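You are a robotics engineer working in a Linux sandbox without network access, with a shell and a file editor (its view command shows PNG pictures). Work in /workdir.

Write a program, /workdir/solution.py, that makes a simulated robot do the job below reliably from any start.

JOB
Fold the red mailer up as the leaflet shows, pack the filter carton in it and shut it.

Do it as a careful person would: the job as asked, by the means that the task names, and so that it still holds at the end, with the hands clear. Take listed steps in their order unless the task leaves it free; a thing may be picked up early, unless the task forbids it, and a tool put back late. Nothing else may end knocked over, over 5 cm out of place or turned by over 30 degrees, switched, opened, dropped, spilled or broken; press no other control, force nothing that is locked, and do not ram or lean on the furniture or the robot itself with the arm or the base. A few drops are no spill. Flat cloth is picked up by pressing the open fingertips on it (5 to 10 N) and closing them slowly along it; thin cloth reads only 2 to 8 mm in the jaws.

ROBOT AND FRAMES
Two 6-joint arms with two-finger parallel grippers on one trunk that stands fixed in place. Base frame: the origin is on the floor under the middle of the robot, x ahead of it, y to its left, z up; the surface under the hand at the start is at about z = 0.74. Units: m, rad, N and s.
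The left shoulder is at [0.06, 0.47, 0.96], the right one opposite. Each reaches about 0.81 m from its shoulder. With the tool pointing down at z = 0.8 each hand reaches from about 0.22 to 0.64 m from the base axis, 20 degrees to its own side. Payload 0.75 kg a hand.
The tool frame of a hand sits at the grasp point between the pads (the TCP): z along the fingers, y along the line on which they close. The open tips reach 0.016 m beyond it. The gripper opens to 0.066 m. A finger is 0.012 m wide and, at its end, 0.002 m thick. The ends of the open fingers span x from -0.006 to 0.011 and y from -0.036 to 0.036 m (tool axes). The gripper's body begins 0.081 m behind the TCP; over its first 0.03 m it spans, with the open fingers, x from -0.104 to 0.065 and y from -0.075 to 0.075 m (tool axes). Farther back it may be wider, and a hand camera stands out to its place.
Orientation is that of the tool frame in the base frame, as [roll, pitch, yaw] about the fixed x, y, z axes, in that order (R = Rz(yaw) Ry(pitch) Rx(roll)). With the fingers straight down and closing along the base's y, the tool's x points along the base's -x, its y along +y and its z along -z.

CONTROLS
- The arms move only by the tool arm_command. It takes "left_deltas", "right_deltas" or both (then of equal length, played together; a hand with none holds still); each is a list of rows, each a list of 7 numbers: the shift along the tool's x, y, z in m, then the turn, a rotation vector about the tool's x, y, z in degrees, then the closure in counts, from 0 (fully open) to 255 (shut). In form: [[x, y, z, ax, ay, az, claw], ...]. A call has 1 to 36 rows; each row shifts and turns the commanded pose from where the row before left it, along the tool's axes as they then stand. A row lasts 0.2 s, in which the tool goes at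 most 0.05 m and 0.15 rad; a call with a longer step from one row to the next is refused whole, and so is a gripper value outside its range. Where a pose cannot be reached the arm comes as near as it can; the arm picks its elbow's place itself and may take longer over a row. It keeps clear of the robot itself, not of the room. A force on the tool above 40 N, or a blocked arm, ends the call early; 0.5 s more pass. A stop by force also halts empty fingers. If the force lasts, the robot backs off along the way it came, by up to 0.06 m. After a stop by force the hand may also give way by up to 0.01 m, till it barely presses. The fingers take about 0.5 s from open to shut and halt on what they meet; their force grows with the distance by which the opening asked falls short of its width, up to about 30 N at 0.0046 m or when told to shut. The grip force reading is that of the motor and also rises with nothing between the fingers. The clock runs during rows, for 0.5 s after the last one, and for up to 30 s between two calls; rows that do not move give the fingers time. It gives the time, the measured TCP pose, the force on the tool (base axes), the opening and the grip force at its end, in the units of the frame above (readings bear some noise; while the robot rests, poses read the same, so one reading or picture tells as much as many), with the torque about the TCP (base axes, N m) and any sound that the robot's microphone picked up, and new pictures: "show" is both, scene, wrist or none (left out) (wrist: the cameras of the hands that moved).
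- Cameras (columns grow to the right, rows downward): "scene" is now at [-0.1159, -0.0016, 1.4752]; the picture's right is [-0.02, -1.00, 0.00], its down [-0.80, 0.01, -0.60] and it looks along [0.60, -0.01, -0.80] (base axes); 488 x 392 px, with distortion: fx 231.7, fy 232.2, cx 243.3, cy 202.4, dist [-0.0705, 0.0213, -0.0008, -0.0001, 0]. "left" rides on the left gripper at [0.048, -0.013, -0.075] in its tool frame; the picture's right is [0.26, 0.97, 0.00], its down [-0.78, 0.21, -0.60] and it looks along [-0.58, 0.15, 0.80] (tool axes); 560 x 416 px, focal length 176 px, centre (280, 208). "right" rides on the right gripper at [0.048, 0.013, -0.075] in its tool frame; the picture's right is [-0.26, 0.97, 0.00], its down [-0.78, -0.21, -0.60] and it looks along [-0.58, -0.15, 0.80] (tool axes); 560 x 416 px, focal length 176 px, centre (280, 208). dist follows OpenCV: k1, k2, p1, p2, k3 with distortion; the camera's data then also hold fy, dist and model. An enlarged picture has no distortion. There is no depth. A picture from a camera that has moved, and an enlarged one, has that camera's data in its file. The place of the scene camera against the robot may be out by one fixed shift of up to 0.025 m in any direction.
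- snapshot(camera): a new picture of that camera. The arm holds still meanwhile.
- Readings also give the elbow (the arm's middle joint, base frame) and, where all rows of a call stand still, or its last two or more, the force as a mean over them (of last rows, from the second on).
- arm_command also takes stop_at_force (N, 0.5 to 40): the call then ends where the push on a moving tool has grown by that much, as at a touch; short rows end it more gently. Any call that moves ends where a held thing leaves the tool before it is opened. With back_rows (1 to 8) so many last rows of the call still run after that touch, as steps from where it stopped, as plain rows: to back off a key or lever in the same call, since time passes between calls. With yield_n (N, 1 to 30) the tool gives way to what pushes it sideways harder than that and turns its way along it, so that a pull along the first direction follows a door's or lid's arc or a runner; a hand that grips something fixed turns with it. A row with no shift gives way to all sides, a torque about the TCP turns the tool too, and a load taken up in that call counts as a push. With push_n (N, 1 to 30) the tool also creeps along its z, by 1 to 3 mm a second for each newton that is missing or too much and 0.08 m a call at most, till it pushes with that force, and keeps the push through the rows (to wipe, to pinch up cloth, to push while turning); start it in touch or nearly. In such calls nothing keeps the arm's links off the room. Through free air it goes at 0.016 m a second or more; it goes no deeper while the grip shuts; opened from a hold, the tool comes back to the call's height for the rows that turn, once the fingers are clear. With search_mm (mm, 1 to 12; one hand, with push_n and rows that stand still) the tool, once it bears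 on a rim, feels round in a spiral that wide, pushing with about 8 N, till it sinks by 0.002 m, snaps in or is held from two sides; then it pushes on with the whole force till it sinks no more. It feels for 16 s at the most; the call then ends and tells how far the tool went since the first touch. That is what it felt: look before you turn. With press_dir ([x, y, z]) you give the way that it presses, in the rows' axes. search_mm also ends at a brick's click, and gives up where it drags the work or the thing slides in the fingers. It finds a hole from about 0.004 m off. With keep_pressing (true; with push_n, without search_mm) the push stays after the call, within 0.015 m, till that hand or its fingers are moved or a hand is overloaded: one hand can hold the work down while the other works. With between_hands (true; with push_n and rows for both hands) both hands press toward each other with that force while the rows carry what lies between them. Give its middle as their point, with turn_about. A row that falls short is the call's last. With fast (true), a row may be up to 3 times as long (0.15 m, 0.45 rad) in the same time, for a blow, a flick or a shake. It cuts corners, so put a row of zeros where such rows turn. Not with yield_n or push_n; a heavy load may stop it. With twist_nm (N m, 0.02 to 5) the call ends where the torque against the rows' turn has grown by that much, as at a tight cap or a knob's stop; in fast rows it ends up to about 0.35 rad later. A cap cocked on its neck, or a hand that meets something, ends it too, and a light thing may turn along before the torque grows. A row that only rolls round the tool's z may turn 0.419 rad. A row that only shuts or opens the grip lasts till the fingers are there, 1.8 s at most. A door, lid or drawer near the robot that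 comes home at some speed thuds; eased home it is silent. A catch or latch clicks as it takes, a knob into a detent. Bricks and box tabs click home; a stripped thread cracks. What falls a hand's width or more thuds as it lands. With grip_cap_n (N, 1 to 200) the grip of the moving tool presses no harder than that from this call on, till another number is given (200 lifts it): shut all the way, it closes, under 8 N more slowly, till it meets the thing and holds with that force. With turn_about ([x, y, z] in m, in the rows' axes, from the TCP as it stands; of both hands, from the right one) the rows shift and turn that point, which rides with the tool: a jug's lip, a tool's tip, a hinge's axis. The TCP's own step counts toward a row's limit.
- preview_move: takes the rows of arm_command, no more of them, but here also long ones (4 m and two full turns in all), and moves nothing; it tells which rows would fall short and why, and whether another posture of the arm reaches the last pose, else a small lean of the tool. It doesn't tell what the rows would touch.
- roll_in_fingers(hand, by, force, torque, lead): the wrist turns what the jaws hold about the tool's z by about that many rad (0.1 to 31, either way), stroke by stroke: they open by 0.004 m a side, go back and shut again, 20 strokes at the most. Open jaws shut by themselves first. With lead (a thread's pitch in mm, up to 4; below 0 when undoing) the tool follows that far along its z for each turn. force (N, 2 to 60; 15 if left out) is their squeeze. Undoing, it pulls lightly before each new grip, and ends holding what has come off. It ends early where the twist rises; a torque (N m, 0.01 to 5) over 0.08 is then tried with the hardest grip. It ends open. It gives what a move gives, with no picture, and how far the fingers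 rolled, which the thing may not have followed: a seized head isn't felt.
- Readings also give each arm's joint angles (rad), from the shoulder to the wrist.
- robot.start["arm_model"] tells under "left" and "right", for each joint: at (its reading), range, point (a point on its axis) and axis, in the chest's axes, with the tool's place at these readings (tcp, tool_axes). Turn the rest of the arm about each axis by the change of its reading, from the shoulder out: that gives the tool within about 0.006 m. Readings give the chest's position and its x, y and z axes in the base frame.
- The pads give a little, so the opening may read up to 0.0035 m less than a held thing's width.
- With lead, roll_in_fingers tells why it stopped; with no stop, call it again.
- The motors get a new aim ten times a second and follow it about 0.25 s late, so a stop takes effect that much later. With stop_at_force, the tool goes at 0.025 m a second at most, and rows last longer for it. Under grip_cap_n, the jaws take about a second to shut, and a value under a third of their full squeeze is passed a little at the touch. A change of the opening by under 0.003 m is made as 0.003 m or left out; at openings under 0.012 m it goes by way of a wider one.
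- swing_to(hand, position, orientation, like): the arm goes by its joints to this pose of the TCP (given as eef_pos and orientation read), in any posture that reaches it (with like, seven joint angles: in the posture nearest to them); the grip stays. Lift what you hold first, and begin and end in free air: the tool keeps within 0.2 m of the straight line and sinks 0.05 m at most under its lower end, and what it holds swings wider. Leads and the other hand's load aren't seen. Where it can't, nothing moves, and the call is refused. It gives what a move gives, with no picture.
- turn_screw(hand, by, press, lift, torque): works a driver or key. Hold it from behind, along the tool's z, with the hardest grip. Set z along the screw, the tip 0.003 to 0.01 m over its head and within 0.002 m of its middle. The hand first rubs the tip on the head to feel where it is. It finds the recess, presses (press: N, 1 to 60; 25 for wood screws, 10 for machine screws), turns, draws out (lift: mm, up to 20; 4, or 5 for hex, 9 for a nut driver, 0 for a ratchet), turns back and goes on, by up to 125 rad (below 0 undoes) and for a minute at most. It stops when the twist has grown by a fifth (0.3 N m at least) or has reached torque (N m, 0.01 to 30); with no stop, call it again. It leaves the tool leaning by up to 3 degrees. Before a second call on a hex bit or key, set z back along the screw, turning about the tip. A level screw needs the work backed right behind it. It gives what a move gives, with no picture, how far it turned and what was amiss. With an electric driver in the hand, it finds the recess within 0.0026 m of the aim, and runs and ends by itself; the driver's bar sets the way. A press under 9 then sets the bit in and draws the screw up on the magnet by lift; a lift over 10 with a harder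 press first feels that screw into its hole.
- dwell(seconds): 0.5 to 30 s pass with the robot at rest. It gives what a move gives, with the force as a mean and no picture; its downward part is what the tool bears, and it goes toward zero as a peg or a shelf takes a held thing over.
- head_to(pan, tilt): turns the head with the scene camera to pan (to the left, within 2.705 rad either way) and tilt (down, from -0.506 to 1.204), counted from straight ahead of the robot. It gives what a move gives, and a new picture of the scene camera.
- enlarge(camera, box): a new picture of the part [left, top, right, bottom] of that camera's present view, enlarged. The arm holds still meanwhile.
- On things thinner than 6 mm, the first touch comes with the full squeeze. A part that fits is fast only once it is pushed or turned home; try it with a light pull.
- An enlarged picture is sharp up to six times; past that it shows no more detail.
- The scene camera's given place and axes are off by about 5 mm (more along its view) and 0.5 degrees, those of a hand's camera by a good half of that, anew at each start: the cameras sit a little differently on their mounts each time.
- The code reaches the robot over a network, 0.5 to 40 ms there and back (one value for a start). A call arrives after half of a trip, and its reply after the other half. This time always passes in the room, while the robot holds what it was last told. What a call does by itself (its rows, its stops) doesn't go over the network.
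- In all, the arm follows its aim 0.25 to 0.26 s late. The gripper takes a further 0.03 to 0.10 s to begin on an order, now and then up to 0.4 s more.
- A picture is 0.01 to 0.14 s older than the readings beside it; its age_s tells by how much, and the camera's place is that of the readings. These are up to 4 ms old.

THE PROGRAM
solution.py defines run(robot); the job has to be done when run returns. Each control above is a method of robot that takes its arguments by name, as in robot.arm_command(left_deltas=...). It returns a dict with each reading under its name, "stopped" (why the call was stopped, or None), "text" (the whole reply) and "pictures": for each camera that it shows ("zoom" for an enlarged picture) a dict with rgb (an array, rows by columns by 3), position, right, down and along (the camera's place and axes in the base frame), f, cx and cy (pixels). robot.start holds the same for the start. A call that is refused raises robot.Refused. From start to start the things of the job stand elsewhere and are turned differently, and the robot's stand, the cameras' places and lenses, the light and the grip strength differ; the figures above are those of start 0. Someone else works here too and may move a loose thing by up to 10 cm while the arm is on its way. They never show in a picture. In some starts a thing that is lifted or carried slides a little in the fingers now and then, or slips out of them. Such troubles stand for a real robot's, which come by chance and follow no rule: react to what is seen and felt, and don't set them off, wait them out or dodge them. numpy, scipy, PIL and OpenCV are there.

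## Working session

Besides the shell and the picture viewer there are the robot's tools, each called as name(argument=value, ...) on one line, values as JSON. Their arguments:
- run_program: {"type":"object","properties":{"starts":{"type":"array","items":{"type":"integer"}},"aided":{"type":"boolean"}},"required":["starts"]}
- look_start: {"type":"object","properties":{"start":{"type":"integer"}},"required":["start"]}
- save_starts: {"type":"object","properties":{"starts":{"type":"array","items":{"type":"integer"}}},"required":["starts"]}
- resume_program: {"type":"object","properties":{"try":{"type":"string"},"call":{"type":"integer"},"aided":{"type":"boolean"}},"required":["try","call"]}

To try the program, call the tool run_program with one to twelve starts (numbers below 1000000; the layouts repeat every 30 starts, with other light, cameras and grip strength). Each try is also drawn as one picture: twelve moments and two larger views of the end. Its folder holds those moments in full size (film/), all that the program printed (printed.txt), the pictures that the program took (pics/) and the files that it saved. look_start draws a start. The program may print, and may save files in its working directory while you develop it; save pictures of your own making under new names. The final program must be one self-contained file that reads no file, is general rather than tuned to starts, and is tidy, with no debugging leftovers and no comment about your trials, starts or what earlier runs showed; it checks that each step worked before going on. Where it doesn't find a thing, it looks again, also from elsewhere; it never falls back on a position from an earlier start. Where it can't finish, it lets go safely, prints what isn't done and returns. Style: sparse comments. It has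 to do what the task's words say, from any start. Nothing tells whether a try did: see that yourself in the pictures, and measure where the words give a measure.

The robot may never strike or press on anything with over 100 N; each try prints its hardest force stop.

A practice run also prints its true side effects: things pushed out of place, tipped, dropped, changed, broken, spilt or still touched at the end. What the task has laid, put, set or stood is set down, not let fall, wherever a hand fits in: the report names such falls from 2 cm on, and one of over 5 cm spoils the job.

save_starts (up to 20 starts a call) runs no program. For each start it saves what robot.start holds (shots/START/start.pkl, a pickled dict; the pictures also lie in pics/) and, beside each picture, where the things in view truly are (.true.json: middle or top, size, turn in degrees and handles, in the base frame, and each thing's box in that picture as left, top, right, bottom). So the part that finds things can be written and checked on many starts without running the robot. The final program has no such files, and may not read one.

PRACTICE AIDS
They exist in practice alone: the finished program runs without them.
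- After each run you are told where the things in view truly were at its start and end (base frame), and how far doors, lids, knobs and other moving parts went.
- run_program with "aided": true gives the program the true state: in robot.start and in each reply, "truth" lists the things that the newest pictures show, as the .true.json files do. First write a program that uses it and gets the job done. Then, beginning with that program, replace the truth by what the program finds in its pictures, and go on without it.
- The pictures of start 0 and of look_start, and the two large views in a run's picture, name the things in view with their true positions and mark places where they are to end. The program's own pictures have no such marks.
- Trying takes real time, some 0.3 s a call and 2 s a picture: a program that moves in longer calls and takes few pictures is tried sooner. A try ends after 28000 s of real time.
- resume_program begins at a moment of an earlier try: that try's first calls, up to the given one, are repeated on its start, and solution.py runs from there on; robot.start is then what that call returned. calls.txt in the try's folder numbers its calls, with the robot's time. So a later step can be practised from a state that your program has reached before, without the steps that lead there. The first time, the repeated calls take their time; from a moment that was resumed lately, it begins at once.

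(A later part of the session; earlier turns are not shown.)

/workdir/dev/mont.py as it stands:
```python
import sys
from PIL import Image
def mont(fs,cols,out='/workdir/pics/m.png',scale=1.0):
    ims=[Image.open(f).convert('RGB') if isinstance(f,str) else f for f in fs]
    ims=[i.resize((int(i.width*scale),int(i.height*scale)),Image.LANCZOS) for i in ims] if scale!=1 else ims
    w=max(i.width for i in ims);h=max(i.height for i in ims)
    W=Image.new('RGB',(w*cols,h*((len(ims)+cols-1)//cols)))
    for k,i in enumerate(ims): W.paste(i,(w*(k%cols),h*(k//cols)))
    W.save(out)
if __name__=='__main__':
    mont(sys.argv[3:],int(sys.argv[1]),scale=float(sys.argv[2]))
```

run_program(starts=[1,6,13,23], aided=true)

```text
start 1: the program ran to its end; ended at 104 s after 58 calls; force stops 0; side effects: none; picture: runs/053_start1/film.png
truly, at the start (base frame, m): red mailer middle [0.376, 0.095, 0.741], turned 138.0 degrees; filter carton middle [0.298, -0.257, 0.754], turned 150.0 degrees; red mailer inside top [0.373, 0.092, 0.743], turned 138.0 degrees; red mailer right outer wall middle [0.291, 0.173, 0.741], turned to -0.0 degrees (shut 90.0, open 0.0); red mailer back wall middle [0.323, 0.037, 0.741], turned to -0.0 degrees (shut 90.0, open 0.0); red mailer front wall middle [0.428, 0.152, 0.741], turned to 0.0 degrees (shut 90.0, open 0.0); red mailer right wall top middle [0.269, 0.193, 0.741], turned to -0.0 degrees (shut 90.0, open 0.0); red mailer right back ear middle [0.245, 0.111, 0.741], turned to 0.0 degrees (shut 90.0, open 0.0); red mailer right front ear middle [0.348, 0.224, 0.741], turned to -0.0 degrees (shut 90.0, open 0.0); red mailer right inner wall middle [0.247, 0.212, 0.741], turned to 0.0 degrees (shut 90.0,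 open 0.0); red mailer left lid wing middle [0.342, -0.084, 0.741], turned to 0.0 degrees (shut 90.0, open 0.0); red mailer right lid wing middle [0.2, 0.046, 0.741], turned to 0.0 degrees (shut 90.0, open 0.0); red mailer lid middle [0.271, -0.019, 0.741], turned to -0.0 degrees (shut 90.0, open 0.0); red mailer left outer wall middle [0.461, 0.017, 0.741], turned to -0.0 degrees (shut 90.0, open 0.0); red mailer left back ear middle [0.403, -0.034, 0.741], turned to 0.0 degrees (shut 90.0, open 0.0); red mailer left front ear middle [0.507, 0.079, 0.741], turned to -0.0 degrees (shut 90.0, open 0.0)
truly, at the end (base frame, m): red mailer middle [0.376, 0.095, 0.741], turned 138.0 degrees; filter carton middle [0.298, -0.257, 0.754], turned 150.0 degrees; red mailer inside top [0.373, 0.092, 0.743], turned 138.0 degrees; red mailer right front ear middle [0.348, 0.224, 0.741], turned to -0.0 degrees (shut 90.0, open 0.0); red mailer right inner wall middle [0.247, 0.212, 0.741], turned to 0.0 degrees (shut 90.0, open 0.0); red mailer right wall top middle [0.269, 0.193, 0.741], turned to -0.0 degrees (shut 90.0, open 0.0); red mailer right outer wall middle [0.291, 0.173, 0.741], turned to -0.0 degrees (shut 90.0, open 0.0); red mailer right back ear middle [0.245, 0.111, 0.741], turned to 0.0 degrees (shut 90.0, open 0.0); red mailer front wall middle [0.428, 0.152, 0.741], turned to 0.0 degrees (shut 90.0, open 0.0); red mailer left lid wing middle [0.342, -0.084, 0.741], turned to 0.0 degrees (shut 90.0, open 0.0); hair towel middle [0.376, 0.526, 0.763], its own corners [[0.356, 0.517, 0.745], [0.482, 0.429, 0.748], [0.467, 0.61, 0.745], [0.265, 0.662, 0.745]], 33% lying open; red mailer tuck flap middle [0.222, -0.072, 0.741], turned to -0.0 degrees (shut 90.0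, open 0.0); red mailer back wall middle [0.323, 0.037, 0.741], turned to -0.0 degrees (shut 90.0, open 0.0); red mailer right lid wing middle [0.2, 0.046, 0.741], turned to 0.0 degrees (shut 90.0, open 0.0); red mailer lid middle [0.271, -0.019, 0.741], turned to -0.0 degrees (shut 90.0, open 0.0); red mailer left back ear middle [0.403, -0.034, 0.741], turned to 0.0 degrees (shut 90.0, open 0.0)
truly, parts that move: red mailer right outer wall turns from 90 (shut) to 0 (open) degrees: -0 at the start, -0 to -0 on the way, -0 at the end; red mailer back wall turns from 90 (shut) to 0 (open) degrees: -0 at the start, -0 to -0 on the way, -0 at the end; red mailer front wall turns from 90 (shut) to 0 (open) degrees: 0 at the start, 0 to 0 on the way, 0 at the end; red mailer right wall top turns from 90 (shut) to 0 (open) degrees: -0 at the start, -0 to -0 on the way, -0 at the end; red mailer right back ear turns from 90 (shut) to 0 (open) degrees: 0 at the start, 0 to 0 on the way, 0 at the end; red mailer right front ear turns from 90 (shut) to 0 (open) degrees: -0 at the start, -0 to -0 on the way, -0 at the end; red mailer right inner wall turns from 90 (shut) to 0 (open) degrees: 0 at the start, 0 to 0 on the way, 0 at the end; red mailer left lid wing turns from 90 (shut) to 0 (open) degrees: 0 at the start, 0 to 0 on the way, 0 at the end
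GAVE UP 1 make room the robot did not manage to set the carton aside

start 6: the program ran to its end; ended at 195 s after 100 calls; force stops 0; side effects: none; picture: runs/053_start6/film.png
truly, at the start (base frame, m): red mailer middle [0.428, -0.032, 0.741], turned -26.0 degrees; filter carton middle [0.343, -0.255, 0.754], turned 91.0 degrees; red mailer inside top [0.43, -0.028, 0.743], turned -26.0 degrees; red mailer left back ear middle [0.366, 0.085, 0.741], turned to 0.0 degrees (shut 90.0, open 0.0); red mailer left outer wall middle [0.325, 0.019, 0.741], turned to -0.0 degrees (shut 90.0, open 0.0); red mailer left wall top middle [0.298, 0.033, 0.741], turned to -0.0 degrees (shut 90.0, open 0.0); red mailer left inner wall middle [0.272, 0.045, 0.741], turned to -0.0 degrees (shut 90.0, open 0.0); red mailer left lid wing middle [0.411, 0.15, 0.741], turned to 0.0 degrees (shut 90.0, open 0.0); red mailer back wall middle [0.463, 0.039, 0.741], turned to -0.0 degrees (shut 90.0, open 0.0); red mailer left front ear middle [0.298, -0.053, 0.741], turned to -0.0 degrees (shut 90.0, open 0.0); red mailer lid middle [0.497, 0.107, 0.741], turned to -0.0 degrees (shut 90.0, open 0.0); red mailer front wall middle [0.394, -0.101, 0.741], turned to 0.0 degrees (shut 90.0, open 0.0); red mailer tuck flap middle [0.529, 0.172, 0.741], turned to -0.0 degrees (shut 90.0, open 0.0); red mailer right back ear middle [0.558, -0.01, 0.741], turned to 0.0 degrees (shut 90.0, open 0.0); red mailer right outer wall middle [0.532, -0.082, 0.741], turned to -0.0 degrees (shut 90.0, open 0.0); red mailer right lid wing middle [0.583, 0.065, 0.741], turned to 0.0 degrees (shut 90.0, open 0.0)
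truly, at the end (base frame, m): red mailer middle [0.38, -0.053, 0.742], turned -3.0 degrees; filter carton middle [0.528, -0.288, 0.754], turned 90.0 degrees; red mailer inside top [0.38, -0.049, 0.743], turned -3.0 degrees; red mailer tuck flap middle [0.393, 0.173, 0.742], turned to 0.2 degrees (shut 90.0, open 0.0); red mailer left lid wing middle [0.293, 0.107, 0.742], turned to 0.4 degrees (shut 90.0, open 0.0); red mailer left front ear middle [0.269, -0.102, 0.766], turned to -0.8 degrees (shut 90.0, open 0.0); red mailer front wall middle [0.377, -0.108, 0.768], turned to 83.3 degrees (shut 90.0, open 0.0); red mailer lid middle [0.389, 0.101, 0.742], turned to -0.0 degrees (shut 90.0, open 0.0); hair towel middle [0.376, 0.526, 0.763], its own corners [[0.356, 0.517, 0.745], [0.482, 0.429, 0.748], [0.467, 0.61, 0.745], [0.265, 0.662, 0.745]], 33% lying open; red mailer right front ear middle [0.484, -0.114, 0.766], turned to -0.8 degrees (shut 90.0, open 0.0); red mailer left back ear middle [0.277, 0.029, 0.742], turned to 0.4 degrees (shut 90.0, open 0.0); red mailer right lid wing middle [0.485, 0.096, 0.742], turned to 0.2 degrees (shut 90.0, open 0.0); red mailer left outer wall middle [0.265, -0.047, 0.742], turned to 0.2 degrees (shut 90.0, open 0.0); red mailer back wall middle [0.384, 0.025, 0.742], turned to 0.0 degrees (shut 90.0, open 0.0); red mailer left wall top middle [0.235, -0.045, 0.742], turned to -0.1 degrees (shut 90.0, open 0.0); red mailer left inner wall middle [0.206, -0.043, 0.742], turned to -0.1 degrees (shut 90.0, open 0.0)
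truly, parts that move: red mailer left back ear turns from 90 (shut) to 0 (open) degrees: 0 at the start, 0 to 0.4 on the way, 0.4 at the end; red mailer left outer wall turns from 90 (shut) to 0 (open) degrees: -0 at the start, -0 to 0.7 on the way, 0.2 at the end; red mailer left wall top turns from 90 (shut) to 0 (open) degrees: -0 at the start, -0.1 to -0 on the way, -0.1 at the end; red mailer left inner wall turns from 90 (shut) to 0 (open) degrees: -0 at the start, -0.1 to -0 on the way, -0.1 at the end; red mailer left lid wing turns from 90 (shut) to 0 (open) degrees: 0 at the start, 0 to 0.4 on the way, 0.4 at the end; red mailer back wall turns from 90 (shut) to 0 (open) degrees: -0 at the start, -0 to 0.1 on the way, 0 at the end; red mailer left front ear turns from 90 (shut) to 0 (open) degrees: -0 at the start, -11.2 to 0.1 on the way, -0.8 at the end; red mailer lid turns from 90 (shut) to 0 (open) degrees: -0 at the start, -0.1 to -0 on the way, -0 at the end
stages done; robot s 195.0

start 13: the program ran to its end; ended at 304 s after 175 calls; force stops 0; side effects: none; picture: runs/053_start13/film.png
truly, at the start (base frame, m): red mailer middle [0.401, -0.014, 0.741], turned 135.0 degrees; filter carton middle [0.397, -0.32, 0.754], turned 63.0 degrees; red mailer inside top [0.398, -0.017, 0.743], turned 135.0 degrees; red mailer right outer wall middle [0.319, 0.067, 0.741], turned to -0.0 degrees (shut 90.0, open 0.0); red mailer right wall top middle [0.298, 0.088, 0.741], turned to -0.0 degrees (shut 90.0, open 0.0); red mailer right front ear middle [0.378, 0.116, 0.741], turned to -0.0 degrees (shut 90.0, open 0.0); red mailer right inner wall middle [0.277, 0.108, 0.741], turned to -0.0 degrees (shut 90.0, open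 0.0); red mailer right back ear middle [0.271, 0.007, 0.741], turned to 0.0 degrees (shut 90.0, open 0.0); red mailer front wall middle [0.455, 0.042, 0.741], turned to 0.0 degrees (shut 90.0, open 0.0); red mailer left lid wing middle [0.361, -0.192, 0.741], turned to 0.0 degrees (shut 90.0, open 0.0); red mailer back wall middle [0.346, -0.07, 0.741], turned to -0.0 degrees (shut 90.0, open 0.0); red mailer left back ear middle [0.424, -0.144, 0.741], turned to 0.0 degrees (shut 90.0, open 0.0); red mailer lid middle [0.293, -0.124, 0.741], turned to -0.0 degrees (shut 90.0, open 0.0); red mailer tuck flap middle [0.242, -0.176, 0.741], turned to -0.0 degrees (shut 90.0, open 0.0); red mailer right lid wing middle [0.224, -0.057, 0.741], turned to -0.0 degrees (shut 90.0, open 0.0); red mailer left front ear middle [0.531, -0.034, 0.741], turned to -0.0 degrees (shut 90.0, open 0.0)
truly, at the end (base frame, m): red mailer middle [0.368, -0.034, 0.742], turned 0.0 degrees; filter carton middle [0.519, -0.265, 0.754], turned 90.0 degrees; red mailer inside top [0.368, -0.03, 0.743], turned 0.0 degrees; red mailer tuck flap middle [0.369, 0.193, 0.742], turned to 0.0 degrees (shut 90.0, open 0.0); red mailer left front ear middle [0.261, -0.088, 0.766], turned to -0.7 degrees (shut 90.0, open 0.0); red mailer front wall middle [0.368, -0.088, 0.768], turned to 83.7 degrees (shut 90.0, open 0.0); red mailer left lid wing middle [0.272, 0.121, 0.742], turned to 0.2 degrees (shut 90.0, open 0.0); red mailer lid middle [0.369, 0.12, 0.742], turned to 0.0 degrees (shut 90.0, open 0.0); hair towel middle [0.476, 0.476, 0.763], its own corners [[0.456, 0.467, 0.745], [0.582, 0.379, 0.748], [0.567, 0.56, 0.745], [0.365, 0.612, 0.745]], 33% lying open; red mailer right front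 ear middle [0.475, -0.089, 0.766], turned to -0.7 degrees (shut 90.0, open 0.0); red mailer right lid wing middle [0.465, 0.121, 0.742], turned to 0.2 degrees (shut 90.0, open 0.0); red mailer left outer wall middle [0.253, -0.034, 0.741], turned to -0.2 degrees (shut 90.0, open 0.0); red mailer left wall top middle [0.223, -0.034, 0.741], turned to 0.0 degrees (shut 90.0, open 0.0); red mailer left back ear middle [0.261, 0.043, 0.742], turned to 0.2 degrees (shut 90.0, open 0.0); red mailer back wall middle [0.368, 0.044, 0.741], turned to 0.0 degrees (shut 90.0, open 0.0); red mailer left inner wall middle [0.194, -0.034, 0.741], turned to 0.0 degrees (shut 90.0, open 0.0)
truly, parts that move: red mailer right outer wall turns from 90 (shut) to 0 (open) degrees: -0 at the start, -0 to 0.3 on the way, 0.1 at the end; red mailer right wall top turns from 90 (shut) to 0 (open) degrees: -0 at the start, -0.1 to -0 on the way, -0 at the end; red mailer right front ear turns from 90 (shut) to 0 (open) degrees: -0 at the start, -12.7 to 0.8 on the way, -0.7 at the end; red mailer right inner wall turns from 90 (shut) to 0 (open) degrees: -0 at the start, -0.1 to -0 on the way, -0 at the end; red mailer right back ear turns from 90 (shut) to 0 (open) degrees: 0 at the start, 0 to 0.4 on the way, 0.4 at the end; red mailer front wall turns from 90 (shut) to 0 (open) degrees: 0 at the start, 0 to 140.8 on the way, 83.7 at the end; red mailer left lid wing turns from 90 (shut) to 0 (open) degrees: 0 at the start, 0 to 0.2 on the way, 0.2 at the end; red mailer back wall turns from 90 (shut) to 0 (open) degrees: -0 at the start, -0.1 to 0.1 on the way, 0 at the end
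stages done; robot s 303.7

start 23: the program ran to its end; ended at 91 s after 51 calls; force stops 0; side effects: none; picture: runs/053_start23/film.png
truly, at the start (base frame, m): red mailer middle [0.382, -0.058, 0.741], turned -128.0 degrees; filter carton middle [0.345, -0.266, 0.754], turned -50.0 degrees; red mailer inside top [0.385, -0.06, 0.743], turned -128.0 degrees; red mailer right lid wing middle [0.445, -0.229, 0.741], turned to 0.0 degrees (shut 90.0, open 0.0); red mailer right back ear middle [0.377, -0.189, 0.741], turned to 0.0 degrees (shut 90.0, open 0.0); red mailer front wall middle [0.32, -0.01, 0.741], turned to 0.0 degrees (shut 90.0, open 0.0); red mailer left front ear middle [0.387, 0.074, 0.741], turned to -0.0 degrees (shut 90.0, open 0.0); red mailer left outer wall middle [0.452, 0.033, 0.741], turned to -0.0 degrees (shut 90.0, open 0.0); red mailer right inner wall middle [0.275, -0.195, 0.741], turned to 0.0 degrees (shut 90.0, open 0.0); red mailer right wall top middle [0.293, -0.172, 0.741], turned to -0.0 degrees (shut 90.0, open 0.0); red mailer left wall top middle [0.47, 0.057, 0.741], turned to -0.0 degrees (shut 90.0, open 0.0); red mailer right outer wall middle [0.311, -0.149, 0.741], turned to -0.0 degrees (shut 90.0, open 0.0); red mailer left inner wall middle [0.488, 0.08, 0.741], turned to -0.0 degrees (shut 90.0, open 0.0); red mailer lid middle [0.504, -0.152, 0.741], turned to -0.0 degrees (shut 90.0, open 0.0); red mailer right front ear middle [0.255, -0.095, 0.741], turned to -0.0 degrees (shut 90.0, open 0.0); red mailer back wall middle [0.443, -0.106, 0.741], turned to -0.0 degrees (shut 90.0, open 0.0)
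truly, at the end (base frame, m): red mailer middle [0.382, -0.057, 0.742], turned -128.0 degrees; filter carton middle [0.526, -0.281, 0.756], turned -91.0 degrees; red mailer inside top [0.385, -0.06, 0.743], turned -128.0 degrees; red mailer right inner wall middle [0.276, -0.195, 0.742], turned to 0.0 degrees (shut 90.0, open 0.0); red mailer right wall top middle [0.294, -0.172, 0.742], turned to 0.0 degrees (shut 90.0, open 0.0); red mailer right back ear middle [0.377, -0.189, 0.742], turned to 0.4 degrees (shut 90.0, open 0.0); red mailer right outer wall middle [0.312, -0.148, 0.742], turned to 0.1 degrees (shut 90.0, open 0.0); red mailer right lid wing middle [0.446, -0.228, 0.742], turned to 0.1 degrees (shut 90.0, open 0.0); red mailer right front ear middle [0.256, -0.095, 0.742], turned to 0.1 degrees (shut 90.0, open 0.0); red mailer left front ear middle [0.387, 0.075, 0.742], turned to -0.0 degrees (shut 90.0, open 0.0); hair towel middle [0.426, 0.526, 0.763], its own corners [[0.406, 0.517, 0.745], [0.532, 0.429, 0.748], [0.517, 0.61, 0.745], [0.315, 0.662, 0.745]], 33% lying open; red mailer back wall middle [0.444, -0.105, 0.742], turned to 0.0 degrees (shut 90.0, open 0.0); red mailer lid middle [0.504, -0.152, 0.742], turned to 0.0 degrees (shut 90.0, open 0.0); red mailer tuck flap middle [0.562, -0.196, 0.742], turned to -0.2 degrees (shut 90.0, open 0.0); red mailer left inner wall middle [0.488, 0.08, 0.742], turned to -0.0 degrees (shut 90.0, open 0.0); red mailer left wall top middle [0.471, 0.057, 0.742], turned to -0.0 degrees (shut 90.0, open 0.0)
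truly, parts that move: red mailer right lid wing turns from 90 (shut) to 0 (open) degrees: 0 at the start, 0 to 0.1 on the way, 0.1 at the end; red mailer right back ear turns from 90 (shut) to 0 (open) degrees: 0 at the start, 0 to 0.4 on the way, 0.4 at the end; red mailer front wall turns from 90 (shut) to 0 (open) degrees: 0 at the start, 0 to 0 on the way, 0 at the end; red mailer left front ear turns from 90 (shut) to 0 (open) degrees: -0 at the start, -0 to -0 on the way, -0 at the end; red mailer left outer wall turns from 90 (shut) to 0 (open) degrees: -0 at the start, -0 to -0 on the way, 0 at the end; red mailer right inner wall turns from 90 (shut) to 0 (open) degrees: 0 at the start, 0 to 0 on the way, 0 at the end; red mailer right wall top turns from 90 (shut) to 0 (open) degrees: -0 at the start, -0 to -0 on the way, 0 at the end; red mailer left wall top turns from 90 (shut) to 0 (open) degrees: -0 at the start, -0 to -0 on the way, -0 at the end
GAVE UP 1 make room the carton was not found
```

```bash
cd /workdir; for s in 1 6 13 23; do echo "=== $s"; cat runs/053_start$s/log.txt | cut -c1-220; done; ls -la --time-style=full-iso runs/053_start*/log.txt runs/053_start*/ck_0.pkl
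```

```text
=== 1
#### stage 0 find the mailer
[5] found [382.7  99.3 740. ] 137.3 shift (array([6.7, 4.3, 0. ]), np.float64(-0.672733256112366))
[15] calibrated left True [1.8 1.8 1.3 0.8 0.6 1.4 0.9 0.9 1.9] offs [ 0.6 -0.5  0.5 -2.9  2.4  2.9] hand [ 3.3 -0.1 15.6] [ 0.  -0.2 -0.4]
[26] calibrated right True [3.1 1.4 1.5 1.9 1.  0.7 1.5 2.1 1.9] offs [-0.5 -0.2 -0.3  0.7  1.1  2.3] hand [ 3.3  0.5 15.7] [-0.2  0.1  0.2]
== checkpoint 0 at call 27, t=62.7
#### stage 1 make room
[29] CARTON [ 304.5 -252.8] 150 s1.09 h0.67 off[3.9 1.1] -0.3
[29] == to set the carton aside  | d[-0.  0.] 0 z1 t0 
[31] CARTON [ 286.1 -241.9] 149 s0.95 h0.15 off[-17.5   0.9] 0.4
[31] stopped: the carton was moved  | d[-0.  0.] 0 z1 t0 
[35] t74 SEEN [382.6  99.3] 137 h0.87  | off[-0.1 -0.1] 0.1 
[37] CARTON [ 304.5 -252.8] 150 s1.10 h0.68 off[3.8 1.1] -0.3
[37] == to set the carton aside  | d[-0.1 -0.1] 0 z1 t0 
[39] CARTON [ 285.7 -241.6] 148 s0.93 h0.15 off[-18.    0.9] 0.9
[39] stopped: the carton was moved  | d[-0.1 -0.1] 0 z1 t0 
[42] t84 SEEN [382.8  99.3] 137 h0.87  | off[0.1 0.1] 0.1 
[44] CARTON [ 304.5 -252.8] 150 s1.06 h0.69 off[3.8 1.1] -0.3
[44] == to set the carton aside  | d[0.1 0.1] 0 z1 t0 
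[46] CARTON [ 286.1 -241.9] 148 s0.94 h0.16 off[-17.5   0.8] 1.0
[46] stopped: the carton was moved  | d[0.1 0.1] 0 z1 t0 
[49] t93 SEEN [382.9  99.4] 137 h0.87  | off[0.1 0.1] 0.0 
[51] CARTON [ 304.5 -252.8] 150 s1.09 h0.68 off[3.8 1.1] -0.3
[51] == to set the carton aside  | d[0.1 0.1] 0 z1 t0 
[53] CARTON [ 285.9 -241.6] 148 s0.95 h0.16 off[-17.8   0.9] 1.0
[53] stopped: the carton was moved  | d[0.1 0.1] 0 z1 t0 
[56] t103 SEEN [382.7  99.3] 137 h0.85  | off[-0.  0.] 0.0 
[58] CARTON [ 304.5 -252.8] 150 s1.07 h0.68 off[3.9 1.1] -0.3
GAVE UP the robot did not manage to set the carton aside
== checkpoint fail at call 58, t=102.9
done: calls 58 real 127
=== 6
#### stage 0 find the mailer
[5] found [427.5 -19.6 740. ] -26.3 shift (array([-0.5, 12.4,  0. ]), np.float64(-0.31208303806297977))
[15] calibrated left True [9.8 2.6 4.3 6.  4.1 3.6 3.  3.8 7.7] offs [ 0.5 -1.2 -0.2 -1.4  0.3  0.2] hand [ 2.8  0.2 16.9] [0.1 0.1 0. ]
[26] calibrated right True [12.4  2.7  3.9  4.   4.3  2.3  3.5  4.   6. ] offs [-0.8 -1.4  0.4  3.8 -0.6 -2.4] hand [ 3.  -0.5 17.4] [ 0.  -0.  -0.2]
== checkpoint 0 at call 27, t=62.6
#### stage 1 make room
[29] CARTON [ 342.8 -243.1] 91 s1.04 h0.73 off[1.  1.5] -0.1
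[29] == to set the carton aside  | d[0. 0.] 0 z1 t0 
[31] CARTON [ 342.9 -243.1] 91 s0.98 h0.82 off[0.9 1.5] -0.4
[33] took r [  19.9 -239.9   13.4] err[-3.3 -2.  -1.6] F[-0.6 -1.2  3. ] w48.9 | d[0. 0.] 0 z1 t0 
   JUMP 34 filter carton [0.343, -0.255, 0.754] 91.0 -> [0.347, -0.252, 0.77] 92.0 1 hands [[0.3031, 0.3017, 0.958], [0.3418, -0.2508, 0.7866]]
   JUMP 35 filter carton [0.347, -0.252, 0.77] 92.0 -> [0.528, -0.288, 0.768] 90.0 0 hands [[0.3031, 0.3017, 0.9581], [0.5218, -0.2864, 0.7836]]
[37] down r [ 201.7 -187.8   15.7] err[ 1.2 -2.1  0.7] F[-0.4 -0.3  9.6] w48.9 | d[0. 0.] 0 z1 t0 
[41] t87 SEEN [427.8 -19.7] -26 h0.90  | off[-0.3 -0. ] 0.0 
[43] CARTON [ 527.7 -275.7] 90 s1.01 h0.71 off[-0.5  1.6] 0.1
== checkpoint 1 at call 43, t=87.0
#### stage 2 fold the front wall up
   JUMP 48 red mailer [0.429, -0.033, 0.741] -26.0 -> [0.377, -0.026, 0.741] -27.0 0 hands [[0.3808, 0.0207, 0.7588], [0.308, -0.3147, 0.9558]]
[50] t96 SEEN [376.5 -14. ] -27 h0.90  | off[-0.2  0.6] -0.2 
[58] t107 SEEN [387.1 -13.3] -13 h0.92  | off[-0.7  0.7] -0.2 
   JUMP 63 red mailer [0.388, -0.026, 0.742] -13.0 -> [0.369, -0.058, 0.741] -13.0 0 hands [[0.3771, -0.0193, 0.7583], [0.4119, -0.0679, 0.8154]]
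[65] t115 SEEN [367.7 -45.6] -13 h0.89  | off[-0.4  0.2] -0.3 
[73] t125 SEEN [376.6 -49.5] -4 h0.90  | off[-0.3  1.1] -0.2 
[75] == to fold the front wall up  | d[-0.3  1.1] -0 z2 t0 
[80] clamped r [-45.9 -72.9   1.3] err[-0.9 -0.4 -1. ] F[-0.2 -3.  17.7] w58.5 | d[-0.4  3.1] -0 z1 t0 
[81] pried r [-47.  -70.1  19. ] err[-2.   1.5 -1.5] F[ -3.6 -11.3  21.9] w49.5 | d[0.5 4.2] -1 z1 t0 front=37
[85] t151 SEEN [378.  -42.5] -5 h0.94 front=13 | off[-0.7  1.1] 0.3 
[85] == to fold the front wall up  | d[-0.7  1.1] 0 z2 t0 front=13
[94] peak r [-33.8 -19.2  31.8] err[ 1.2 -0.3  0.8] F[-4.1 -9.9  7.3] w0.0 | d[1.3 1.2] 0 z1 t0 front=138 Lfear=-5 Rfear=-5
[95] dwelt r [-33.9 -18.2  30.5] err[ 1.1  0.7 -0.5] F[-3.3 -7.9  5.1] w0.0 | d[1.3 2.2] 1 z1 t0 front=140 Lfear=-11 Rfear=-11
[96] released r [-35.3 -71.1  42.4] err[-0.3 -0.1 -0.3] F[ 3.3  3.3 -2.3] w0.0 | d[1.3 2.2] 1 z1 t0 front=83 Lfear=-1 Rfear=-1
[100] t195 SEEN [379.1 -41.5] -4 h0.97 front=84 | off[0.2 1.1] 0.2 
== checkpoint 2 at call 100, t=195.0
done: calls 100 real 255
=== 13
#### stage 0 find the mailer
[5] found [406.5 -24.6 740. ] 135.0 shift (array([  5.5, -10.6,   0. ]), np.float64(0.010745305956106677))
[15] calibrated left True [1.8 2.  1.3 0.9 0.7 1.  1.5 1.1 1.5] offs [ 0.5 -0.6  0.  -0.2 -1.8 -0.2] hand [ 3.3  0.2 17.1] [-0.2 -0.2  0. ]
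[26] calibrated right True [0.6 0.7 0.7 0.5 1.7 2.6 1.1 0.7 2.4] offs [-1.4  0.3 -0.5  3.3  1.4  0.8] hand [ 3.3  0.3 15.7] [-0.1 -0.2  0. ]
== checkpoint 0 at call 27, t=62.3
#### stage 1 make room
[29] CARTON [ 400.2 -331.1] 62 s1.13 h0.74 off[ 1.6 -1.8] 0.8
[29] == to set the carton aside  | d[0. 0.] 0 z1 t0 
[31] CARTON [ 400.4 -331.2] 62 s0.90 h0.73 off[ 1.6 -1.6] 0.8
[33] took r [-212.9  222.9   13.6] err[-0.6  1.7 -1.4] F[ 0.1 -1.6  6.4] w49.0 | d[0. 0.] 0 z1 t0 
   JUMP 34 filter carton [0.396, -0.322, 0.754] 63.0 -> [0.398, -0.321, 0.77] 63.0 0 hands [[0.3039, 0.3027, 0.9572], [0.3949, -0.3169, 0.7854]]
   JUMP 35 filter carton [0.398, -0.321, 0.77] 63.0 -> [0.52, -0.263, 0.77] 90.0 0 hands [[0.3039, 0.3027, 0.9572], [0.5168, -0.2604, 0.7855]]
[37] down r [-260.8   96.    13.9] err[ 0.   2.7 -1.1] F[1.3 2.8 3.5] w49.0 | d[0. 0.] 0 z1 t0 
[41] t85 SEEN [406.6 -24.6] 135 h0.91  | off[ 0.1 -0. ] -0.0 
[43] CARTON [ 523.2 -276.1] 90 s1.07 h0.78 off[ 0.5 -1.3] 0.3
== checkpoint 1 at call 43, t=85.3
#### stage 2 fold the front wall up
   JUMP 48 red mailer [0.401, -0.013, 0.741] 136.0 -> [0.404, 0.035, 0.741] 136.0 0 hands [[0.2943, 0.3145, 0.9566], [0.3729, 0.0403, 0.7576]]
[50] t95 SEEN [410.2  24.3] 136 h0.86  | off[0.6 0.4] 0.4 
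   JUMP 56 red mailer [0.405, 0.035, 0.741] 136.0 -> [0.437, 0.038, 0.741] 110.0 0 hands [[0.4186, 0.1175, 0.7576], [0.3267, -0.038, 0.7583]]
[58] t107 SEEN [443.1  27.1] 110 h0.84  | off[1.5 0.2] 0.1 
   JUMP 64 red mailer [0.438, 0.038, 0.741] 110.0 -> [0.43, 0.018, 0.741] 73.0 0 hands [[0.4245, 0.1134, 0.7573], [0.3236, -0.0363, 0.7578]]
[66] t117 SEEN [434.8   7. ] 73 h0.78  | off[0.3 0.4] 0.1 
   JUMP 72 red mailer [0.43, 0.018, 0.741] 73.0 -> [0.426, 0.006, 0.741] 52.0 0 hands [[0.4135, 0.1209, 0.7575], [0.3351, -0.0427, 0.7576]]
[74] t126 SEEN [431.7  -4.5] 51 h0.83  | off[-0.2  0.1] 0.6 
   JUMP 80 red mailer [0.426, 0.006, 0.741] 52.0 -> [0.419, -0.007, 0.741] 25.0 0 hands [[0.4219, 0.1153, 0.7574], [0.3251, -0.0375, 0.7577]]
[82] t136 SEEN [424.4 -17.5] 25 h0.91  | off[-0.  -0.1] 0.8 
[90] t145 SEEN [421.8 -15.6] 15 h0.94  | off[-0.3  0.2] 0.4 
   JUMP 95 red mailer [0.416, -0.005, 0.741] 15.0 -> [0.406, -0.014, 0.741] 15.0 0 hands [[0.3686, 0.0086, 0.7564], [0.3485, -0.0459, 0.8187]]
[97] t153 SEEN [411.2 -24.5] 14 h0.86  | off[ 0.2 -0.1] 0.6 
[104] t161 SEEN [407.7 -28.2] 14 h0.88  | off[-0.3 -0.3] 0.7 
   JUMP 110 red mailer [0.403, -0.017, 0.742] 15.0 -> [0.367, -0.026, 0.742] 10.0 0 hands [[0.3893, 0.0887, 0.7573], [0.3429, -0.0836, 0.7573]]
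[112] t170 SEEN [372.2 -36.3] 10 h0.88  | off[ 0.3 -0.3] 0.4 
[120] t178 SEEN [368.6 -43.2] 2 h0.92  | off[ 0.8 -0.4] 0.8 
[122] == to fold the front wall up  | d[ 0.8 -0.4] 1 z2 t0 
[127] clamped r [-44.6 -75.4   2.6] err[ 0.4 -2.9  0.3] F[-3.2 -6.5 21.5] w55.3 | d[ 0.8 -0.4] 1 z2 t0 
[128] pried r [-54.  -71.8   4.2] err[ -9.   -0.2 -16.3] F[-1.6 -7.4  3.5] w0.0 | d[-6.5 -7.2] -0 z1 t0 
[132] t204 SEEN [363.7 -40.9] 1 h0.91  | off[ 0.8 -0.7] 0.0 
   JUMP 137 red mailer [0.36, -0.028, 0.741] 2.0 -> [0.37, -0.041, 0.741] 2.0 0 hands [[0.2931, 0.3152, 0.9572], [0.3721, -0.0087, 0.7575]]
[139] t215 SEEN [374.7 -51.2] 1 h0.87  | off[ 0.7 -0.4] 0.8 
[140] == to fold the front wall up  | d[ 0.7 -0.4] 1 z1 t0 
[145] clamped r [-44.3 -75.9   2.5] err[ 0.7 -3.3  0.2] F[-1.9 -6.7 21.6] w52.5 | d[0.8 0.6] 1 z2 t0 front=1
[146] pried r [-51.7 -73.1   4.1] err[ -6.7  -1.5 -16.4] F[-1.8 -7.   5.7] w0.0 | d[-4.4 -7.2] -1 z2 t0 front=0
[150] t239 SEEN [372.4 -47.5] -1 h0.90  | off[ 1.1 -0.1] 0.9 
[150] == to fold the front wall up  | d[ 1.1 -0.1] 1 z2 t0 
[155] clamped r [-44.1 -77.5   2.6] err[ 0.9 -5.   0.3] F[-1.1 -7.3 21.9] w52.5 | d[ 1.1 -1.1] -0 z2 t0 front=1
[156] pried r [-44.6 -71.9  18.5] err[ 0.4 -0.3 -2. ] F[  0.3 -10.2  20.6] w49.5 | d[ 1.1 -0.1] -0 z1 t0 front=37
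[160] t261 SEEN [373.1 -45.1] -1 h0.89 front=14 Rinner=-3 | off[ 0.4 -0.5] 0.2 
[160] == to fold the front wall up  | d[ 0.4 -0.5] 0 z2 t0 front=13
[169] peak r [-35.1 -19.5  32.3] err[-0.1 -0.6  1.3] F[-3.8 -9.5  8. ] w0.0 | d[0.4 0.5] 1 z1 t0 front=138 Lfear=-6 Rfear=-6
[170] dwelt r [-34.4 -18.   31.1] err[0.6 0.9 0.1] F[-2.6 -7.4  6. ] w0.0 | d[1.4 0.5] 1 z1 t0 front=141 Lfear=-13 Rfear=-13
[171] released r [-35.6 -71.4  42.6] err[-0.6 -0.4 -0.1] F[ 2.7  2.8 -2.5] w0.0 | d[1.4 0.5] 1 z1 t0 front=84 Lfear=-1 Rfear=-1
[175] t304 SEEN [373.1 -44.5] -1 h0.94 front=84 Rinner=-4 | off[ 0.4 -0.1] 0.6 TRUE Rinner=-0
== checkpoint 2 at call 175, t=303.7
done: calls 175 real 419
=== 23
#### stage 0 find the mailer
[5] found [379.7 -55.5 740. ] -127.3 shift (array([-2.3,  2.5,  0. ]), np.float64(0.6808023824667373))
[15] calibrated left True [12.1  2.4  3.3  4.2  3.4  3.8  4.9  2.5  5.8] offs [-0.4 -2.8  0.5  2.1 -0.8  1.4] hand [ 2.8 -0.  17.8] [-0.2 -0.1 -0.2]
[26] calibrated right True [8.3 1.7 2.2 7.5 1.5 1.4 3.3 5.1 9. ] offs [ 1.3 -1.   0.2 -3.2 -0.3 -1.9] hand [ 3.   0.2 16.4] [ 0.4 -0.3 -0.2]
== checkpoint 0 at call 27, t=62.4
#### stage 1 make room
[29] CARTON [ 345.6 -264.3] -49 s1.01 h0.40 off[-0.6 -0.1] -0.4
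[29] == to set the carton aside  | d[-0.  0.] -0 z1 t0 
[31] CARTON [ 347.5 -262.6] -49 s0.90 h0.49 off[-0.6 -2.7] -0.3
[33] took r [188.5  98.1  13.3] err[ 1.8 -1.3 -1.7] F[-1.3  0.7  2.7] w49.0 | d[-0.  0.] -0 z1 t0 
   JUMP 34 filter carton [0.344, -0.266, 0.754] -50.0 -> [0.348, -0.263, 0.771] -50.0 0 hands [[0.3023, 0.3037, 0.9571], [0.3496, -0.2636, 0.7882]]
   JUMP 35 filter carton [0.348, -0.263, 0.771] -50.0 -> [0.525, -0.28, 0.77] -91.0 0 hands [[0.3023, 0.3037, 0.9573], [0.5267, -0.2817, 0.7868]]
[37] down r [ 88.1 250.   17.7] err[1.6 1.3 2.7] F[ 4.2 -1.3  9.6] w49.0 | d[-0.8 -0.6] -0 z2 t0 
[41] t79 SEEN [380.4 -55. ] -127 h0.83  | off[ 0.  -0.9] -0.1 
[43] CARTON [ 474.6 -262.4] -1 s0.99 h0.03 off[ 51.9 -13.7] -89.6
[45] CARTON [ 474.4 -262.3] 1 s1.00 h0.02 off[ 51.5 -15.7] 88.3
[48] CARTON [ 474.8 -262.4] -1 s0.99 h0.03 off[ 51.7 -13.5] -89.4
[51] CARTON [ 475.  -262.4] -2 s0.98 h0.03 off[ 51.7 -12.8] -88.7
GAVE UP the carton was not found
== checkpoint fail at call 51, t=90.7
done: calls 51 real 116
-rw-r--r-- 1 agent agent 5247 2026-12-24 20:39:04.659635875 +0000 runs/053_start1/ck_0.pkl
-rw-r--r-- 1 agent agent 1852 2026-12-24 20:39:52.363339605 +0000 runs/053_start1/log.txt
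-rw-r--r-- 1 agent agent 5196 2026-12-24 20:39:05.068359047 +0000 runs/053_start13/ck_0.pkl
-rw-r--r-- 1 agent agent 4774 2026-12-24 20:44:44.556685432 +0000 runs/053_start13/log.txt
-rw-r--r-- 1 agent agent 5210 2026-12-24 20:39:02.768671016 +0000 runs/053_start23/ck_0.pkl
-rw-r--r-- 1 agent agent 1575 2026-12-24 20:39:41.183081069 +0000 runs/053_start23/log.txt
-rw-r--r-- 1 agent agent 5295 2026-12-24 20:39:00.326951526 +0000 runs/053_start6/ck_0.pkl
-rw-r--r-- 1 agent agent 2793 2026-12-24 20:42:00.167806358 +0000 runs/053_start6/log.txt
```

```bash
cd /workdir && ls runs/053_start23/pics | tr '\n' ' '; echo; for s in 1 6 13 23; do cat $(ls runs/053_start$s/pics/*left.json | sed -n 3p); echo; done; python3 dev/mont.py 3 1.1 $(ls runs/053_start1/pics/*zoom.png | sed -n '5,7p') $(ls runs/053_start23/pics/*zoom.png | sed -n '7p;9,10p')
```

```text
000_left.json 000_left.png 000_right.json 000_right.png 000_scene.json 000_scene.png 003_scene.json 003_scene.png 004_zoom.json 004_zoom.png 005_zoom.json 005_zoom.png 006_left.json 006_left.png 007_left.json 007_left.png 009_left.json 009_left.png 010_left.json 010_left.png 011_left.json 011_left.png 013_left.json 013_left.png 014_left.json 014_left.png 016_left.json 016_left.png 017_left.json 017_left.png 020_zoom.json 020_zoom.png 021_right.json 021_right.png 023_right.json 023_right.png 024_right.json 024_right.png 025_right.json 025_right.png 027_right.json 027_right.png 028_right.json 028_right.png 029_right.json 029_right.png 031_right.json 031_right.png 032_right.json 032_right.png 035_zoom.json 035_zoom.png 036_zoom.json 036_zoom.png 037_zoom.json 037_zoom.png 040_zoom.json 040_zoom.png 052_zoom.json 052_zoom.png 053_zoom.json 053_zoom.png 054_zoom.json 054_zoom.png 055_zoom.json 055_zoom.png 056_zoom.json 056_zoom.png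 057_left.json 057_left.png 060_zoom.json 060_zoom.png 061_right.json 061_right.png 064_zoom.json 064_zoom.png 
{"position": [0.2065, 0.1211, 0.8974], "right": [0.4946, 0.8259, 0.2707], "down": [0.1905, -0.4069, 0.8934], "along": [0.848, -0.3903, -0.3586], "f": 176.2, "cx": 280.0, "cy": 208.0, "age_s": 0.029}
{"position": [0.2802, 0.0358, 0.8945], "right": [0.281, 0.9502, 0.1347], "down": [0.2777, -0.2148, 0.9363], "along": [0.9187, -0.2257, -0.3242], "f": 176.2, "cx": 280.0, "cy": 208.0, "age_s": 0.086}
{"position": [0.2283, 0.0013, 0.895], "right": [0.3747, 0.9193, 0.1204], "down": [0.2588, -0.2285, 0.9385], "along": [0.8903, -0.3205, -0.3235], "f": 176.2, "cx": 280.0, "cy": 208.0, "age_s": 0.036}
{"position": [0.2448, -0.0315, 0.8948], "right": [0.3162, 0.9466, 0.0623], "down": [0.2842, -0.1572, 0.9457], "along": [0.9051, -0.2813, -0.3188], "f": 176.2, "cx": 280.0, "cy": 208.0, "age_s": 0.109}
```

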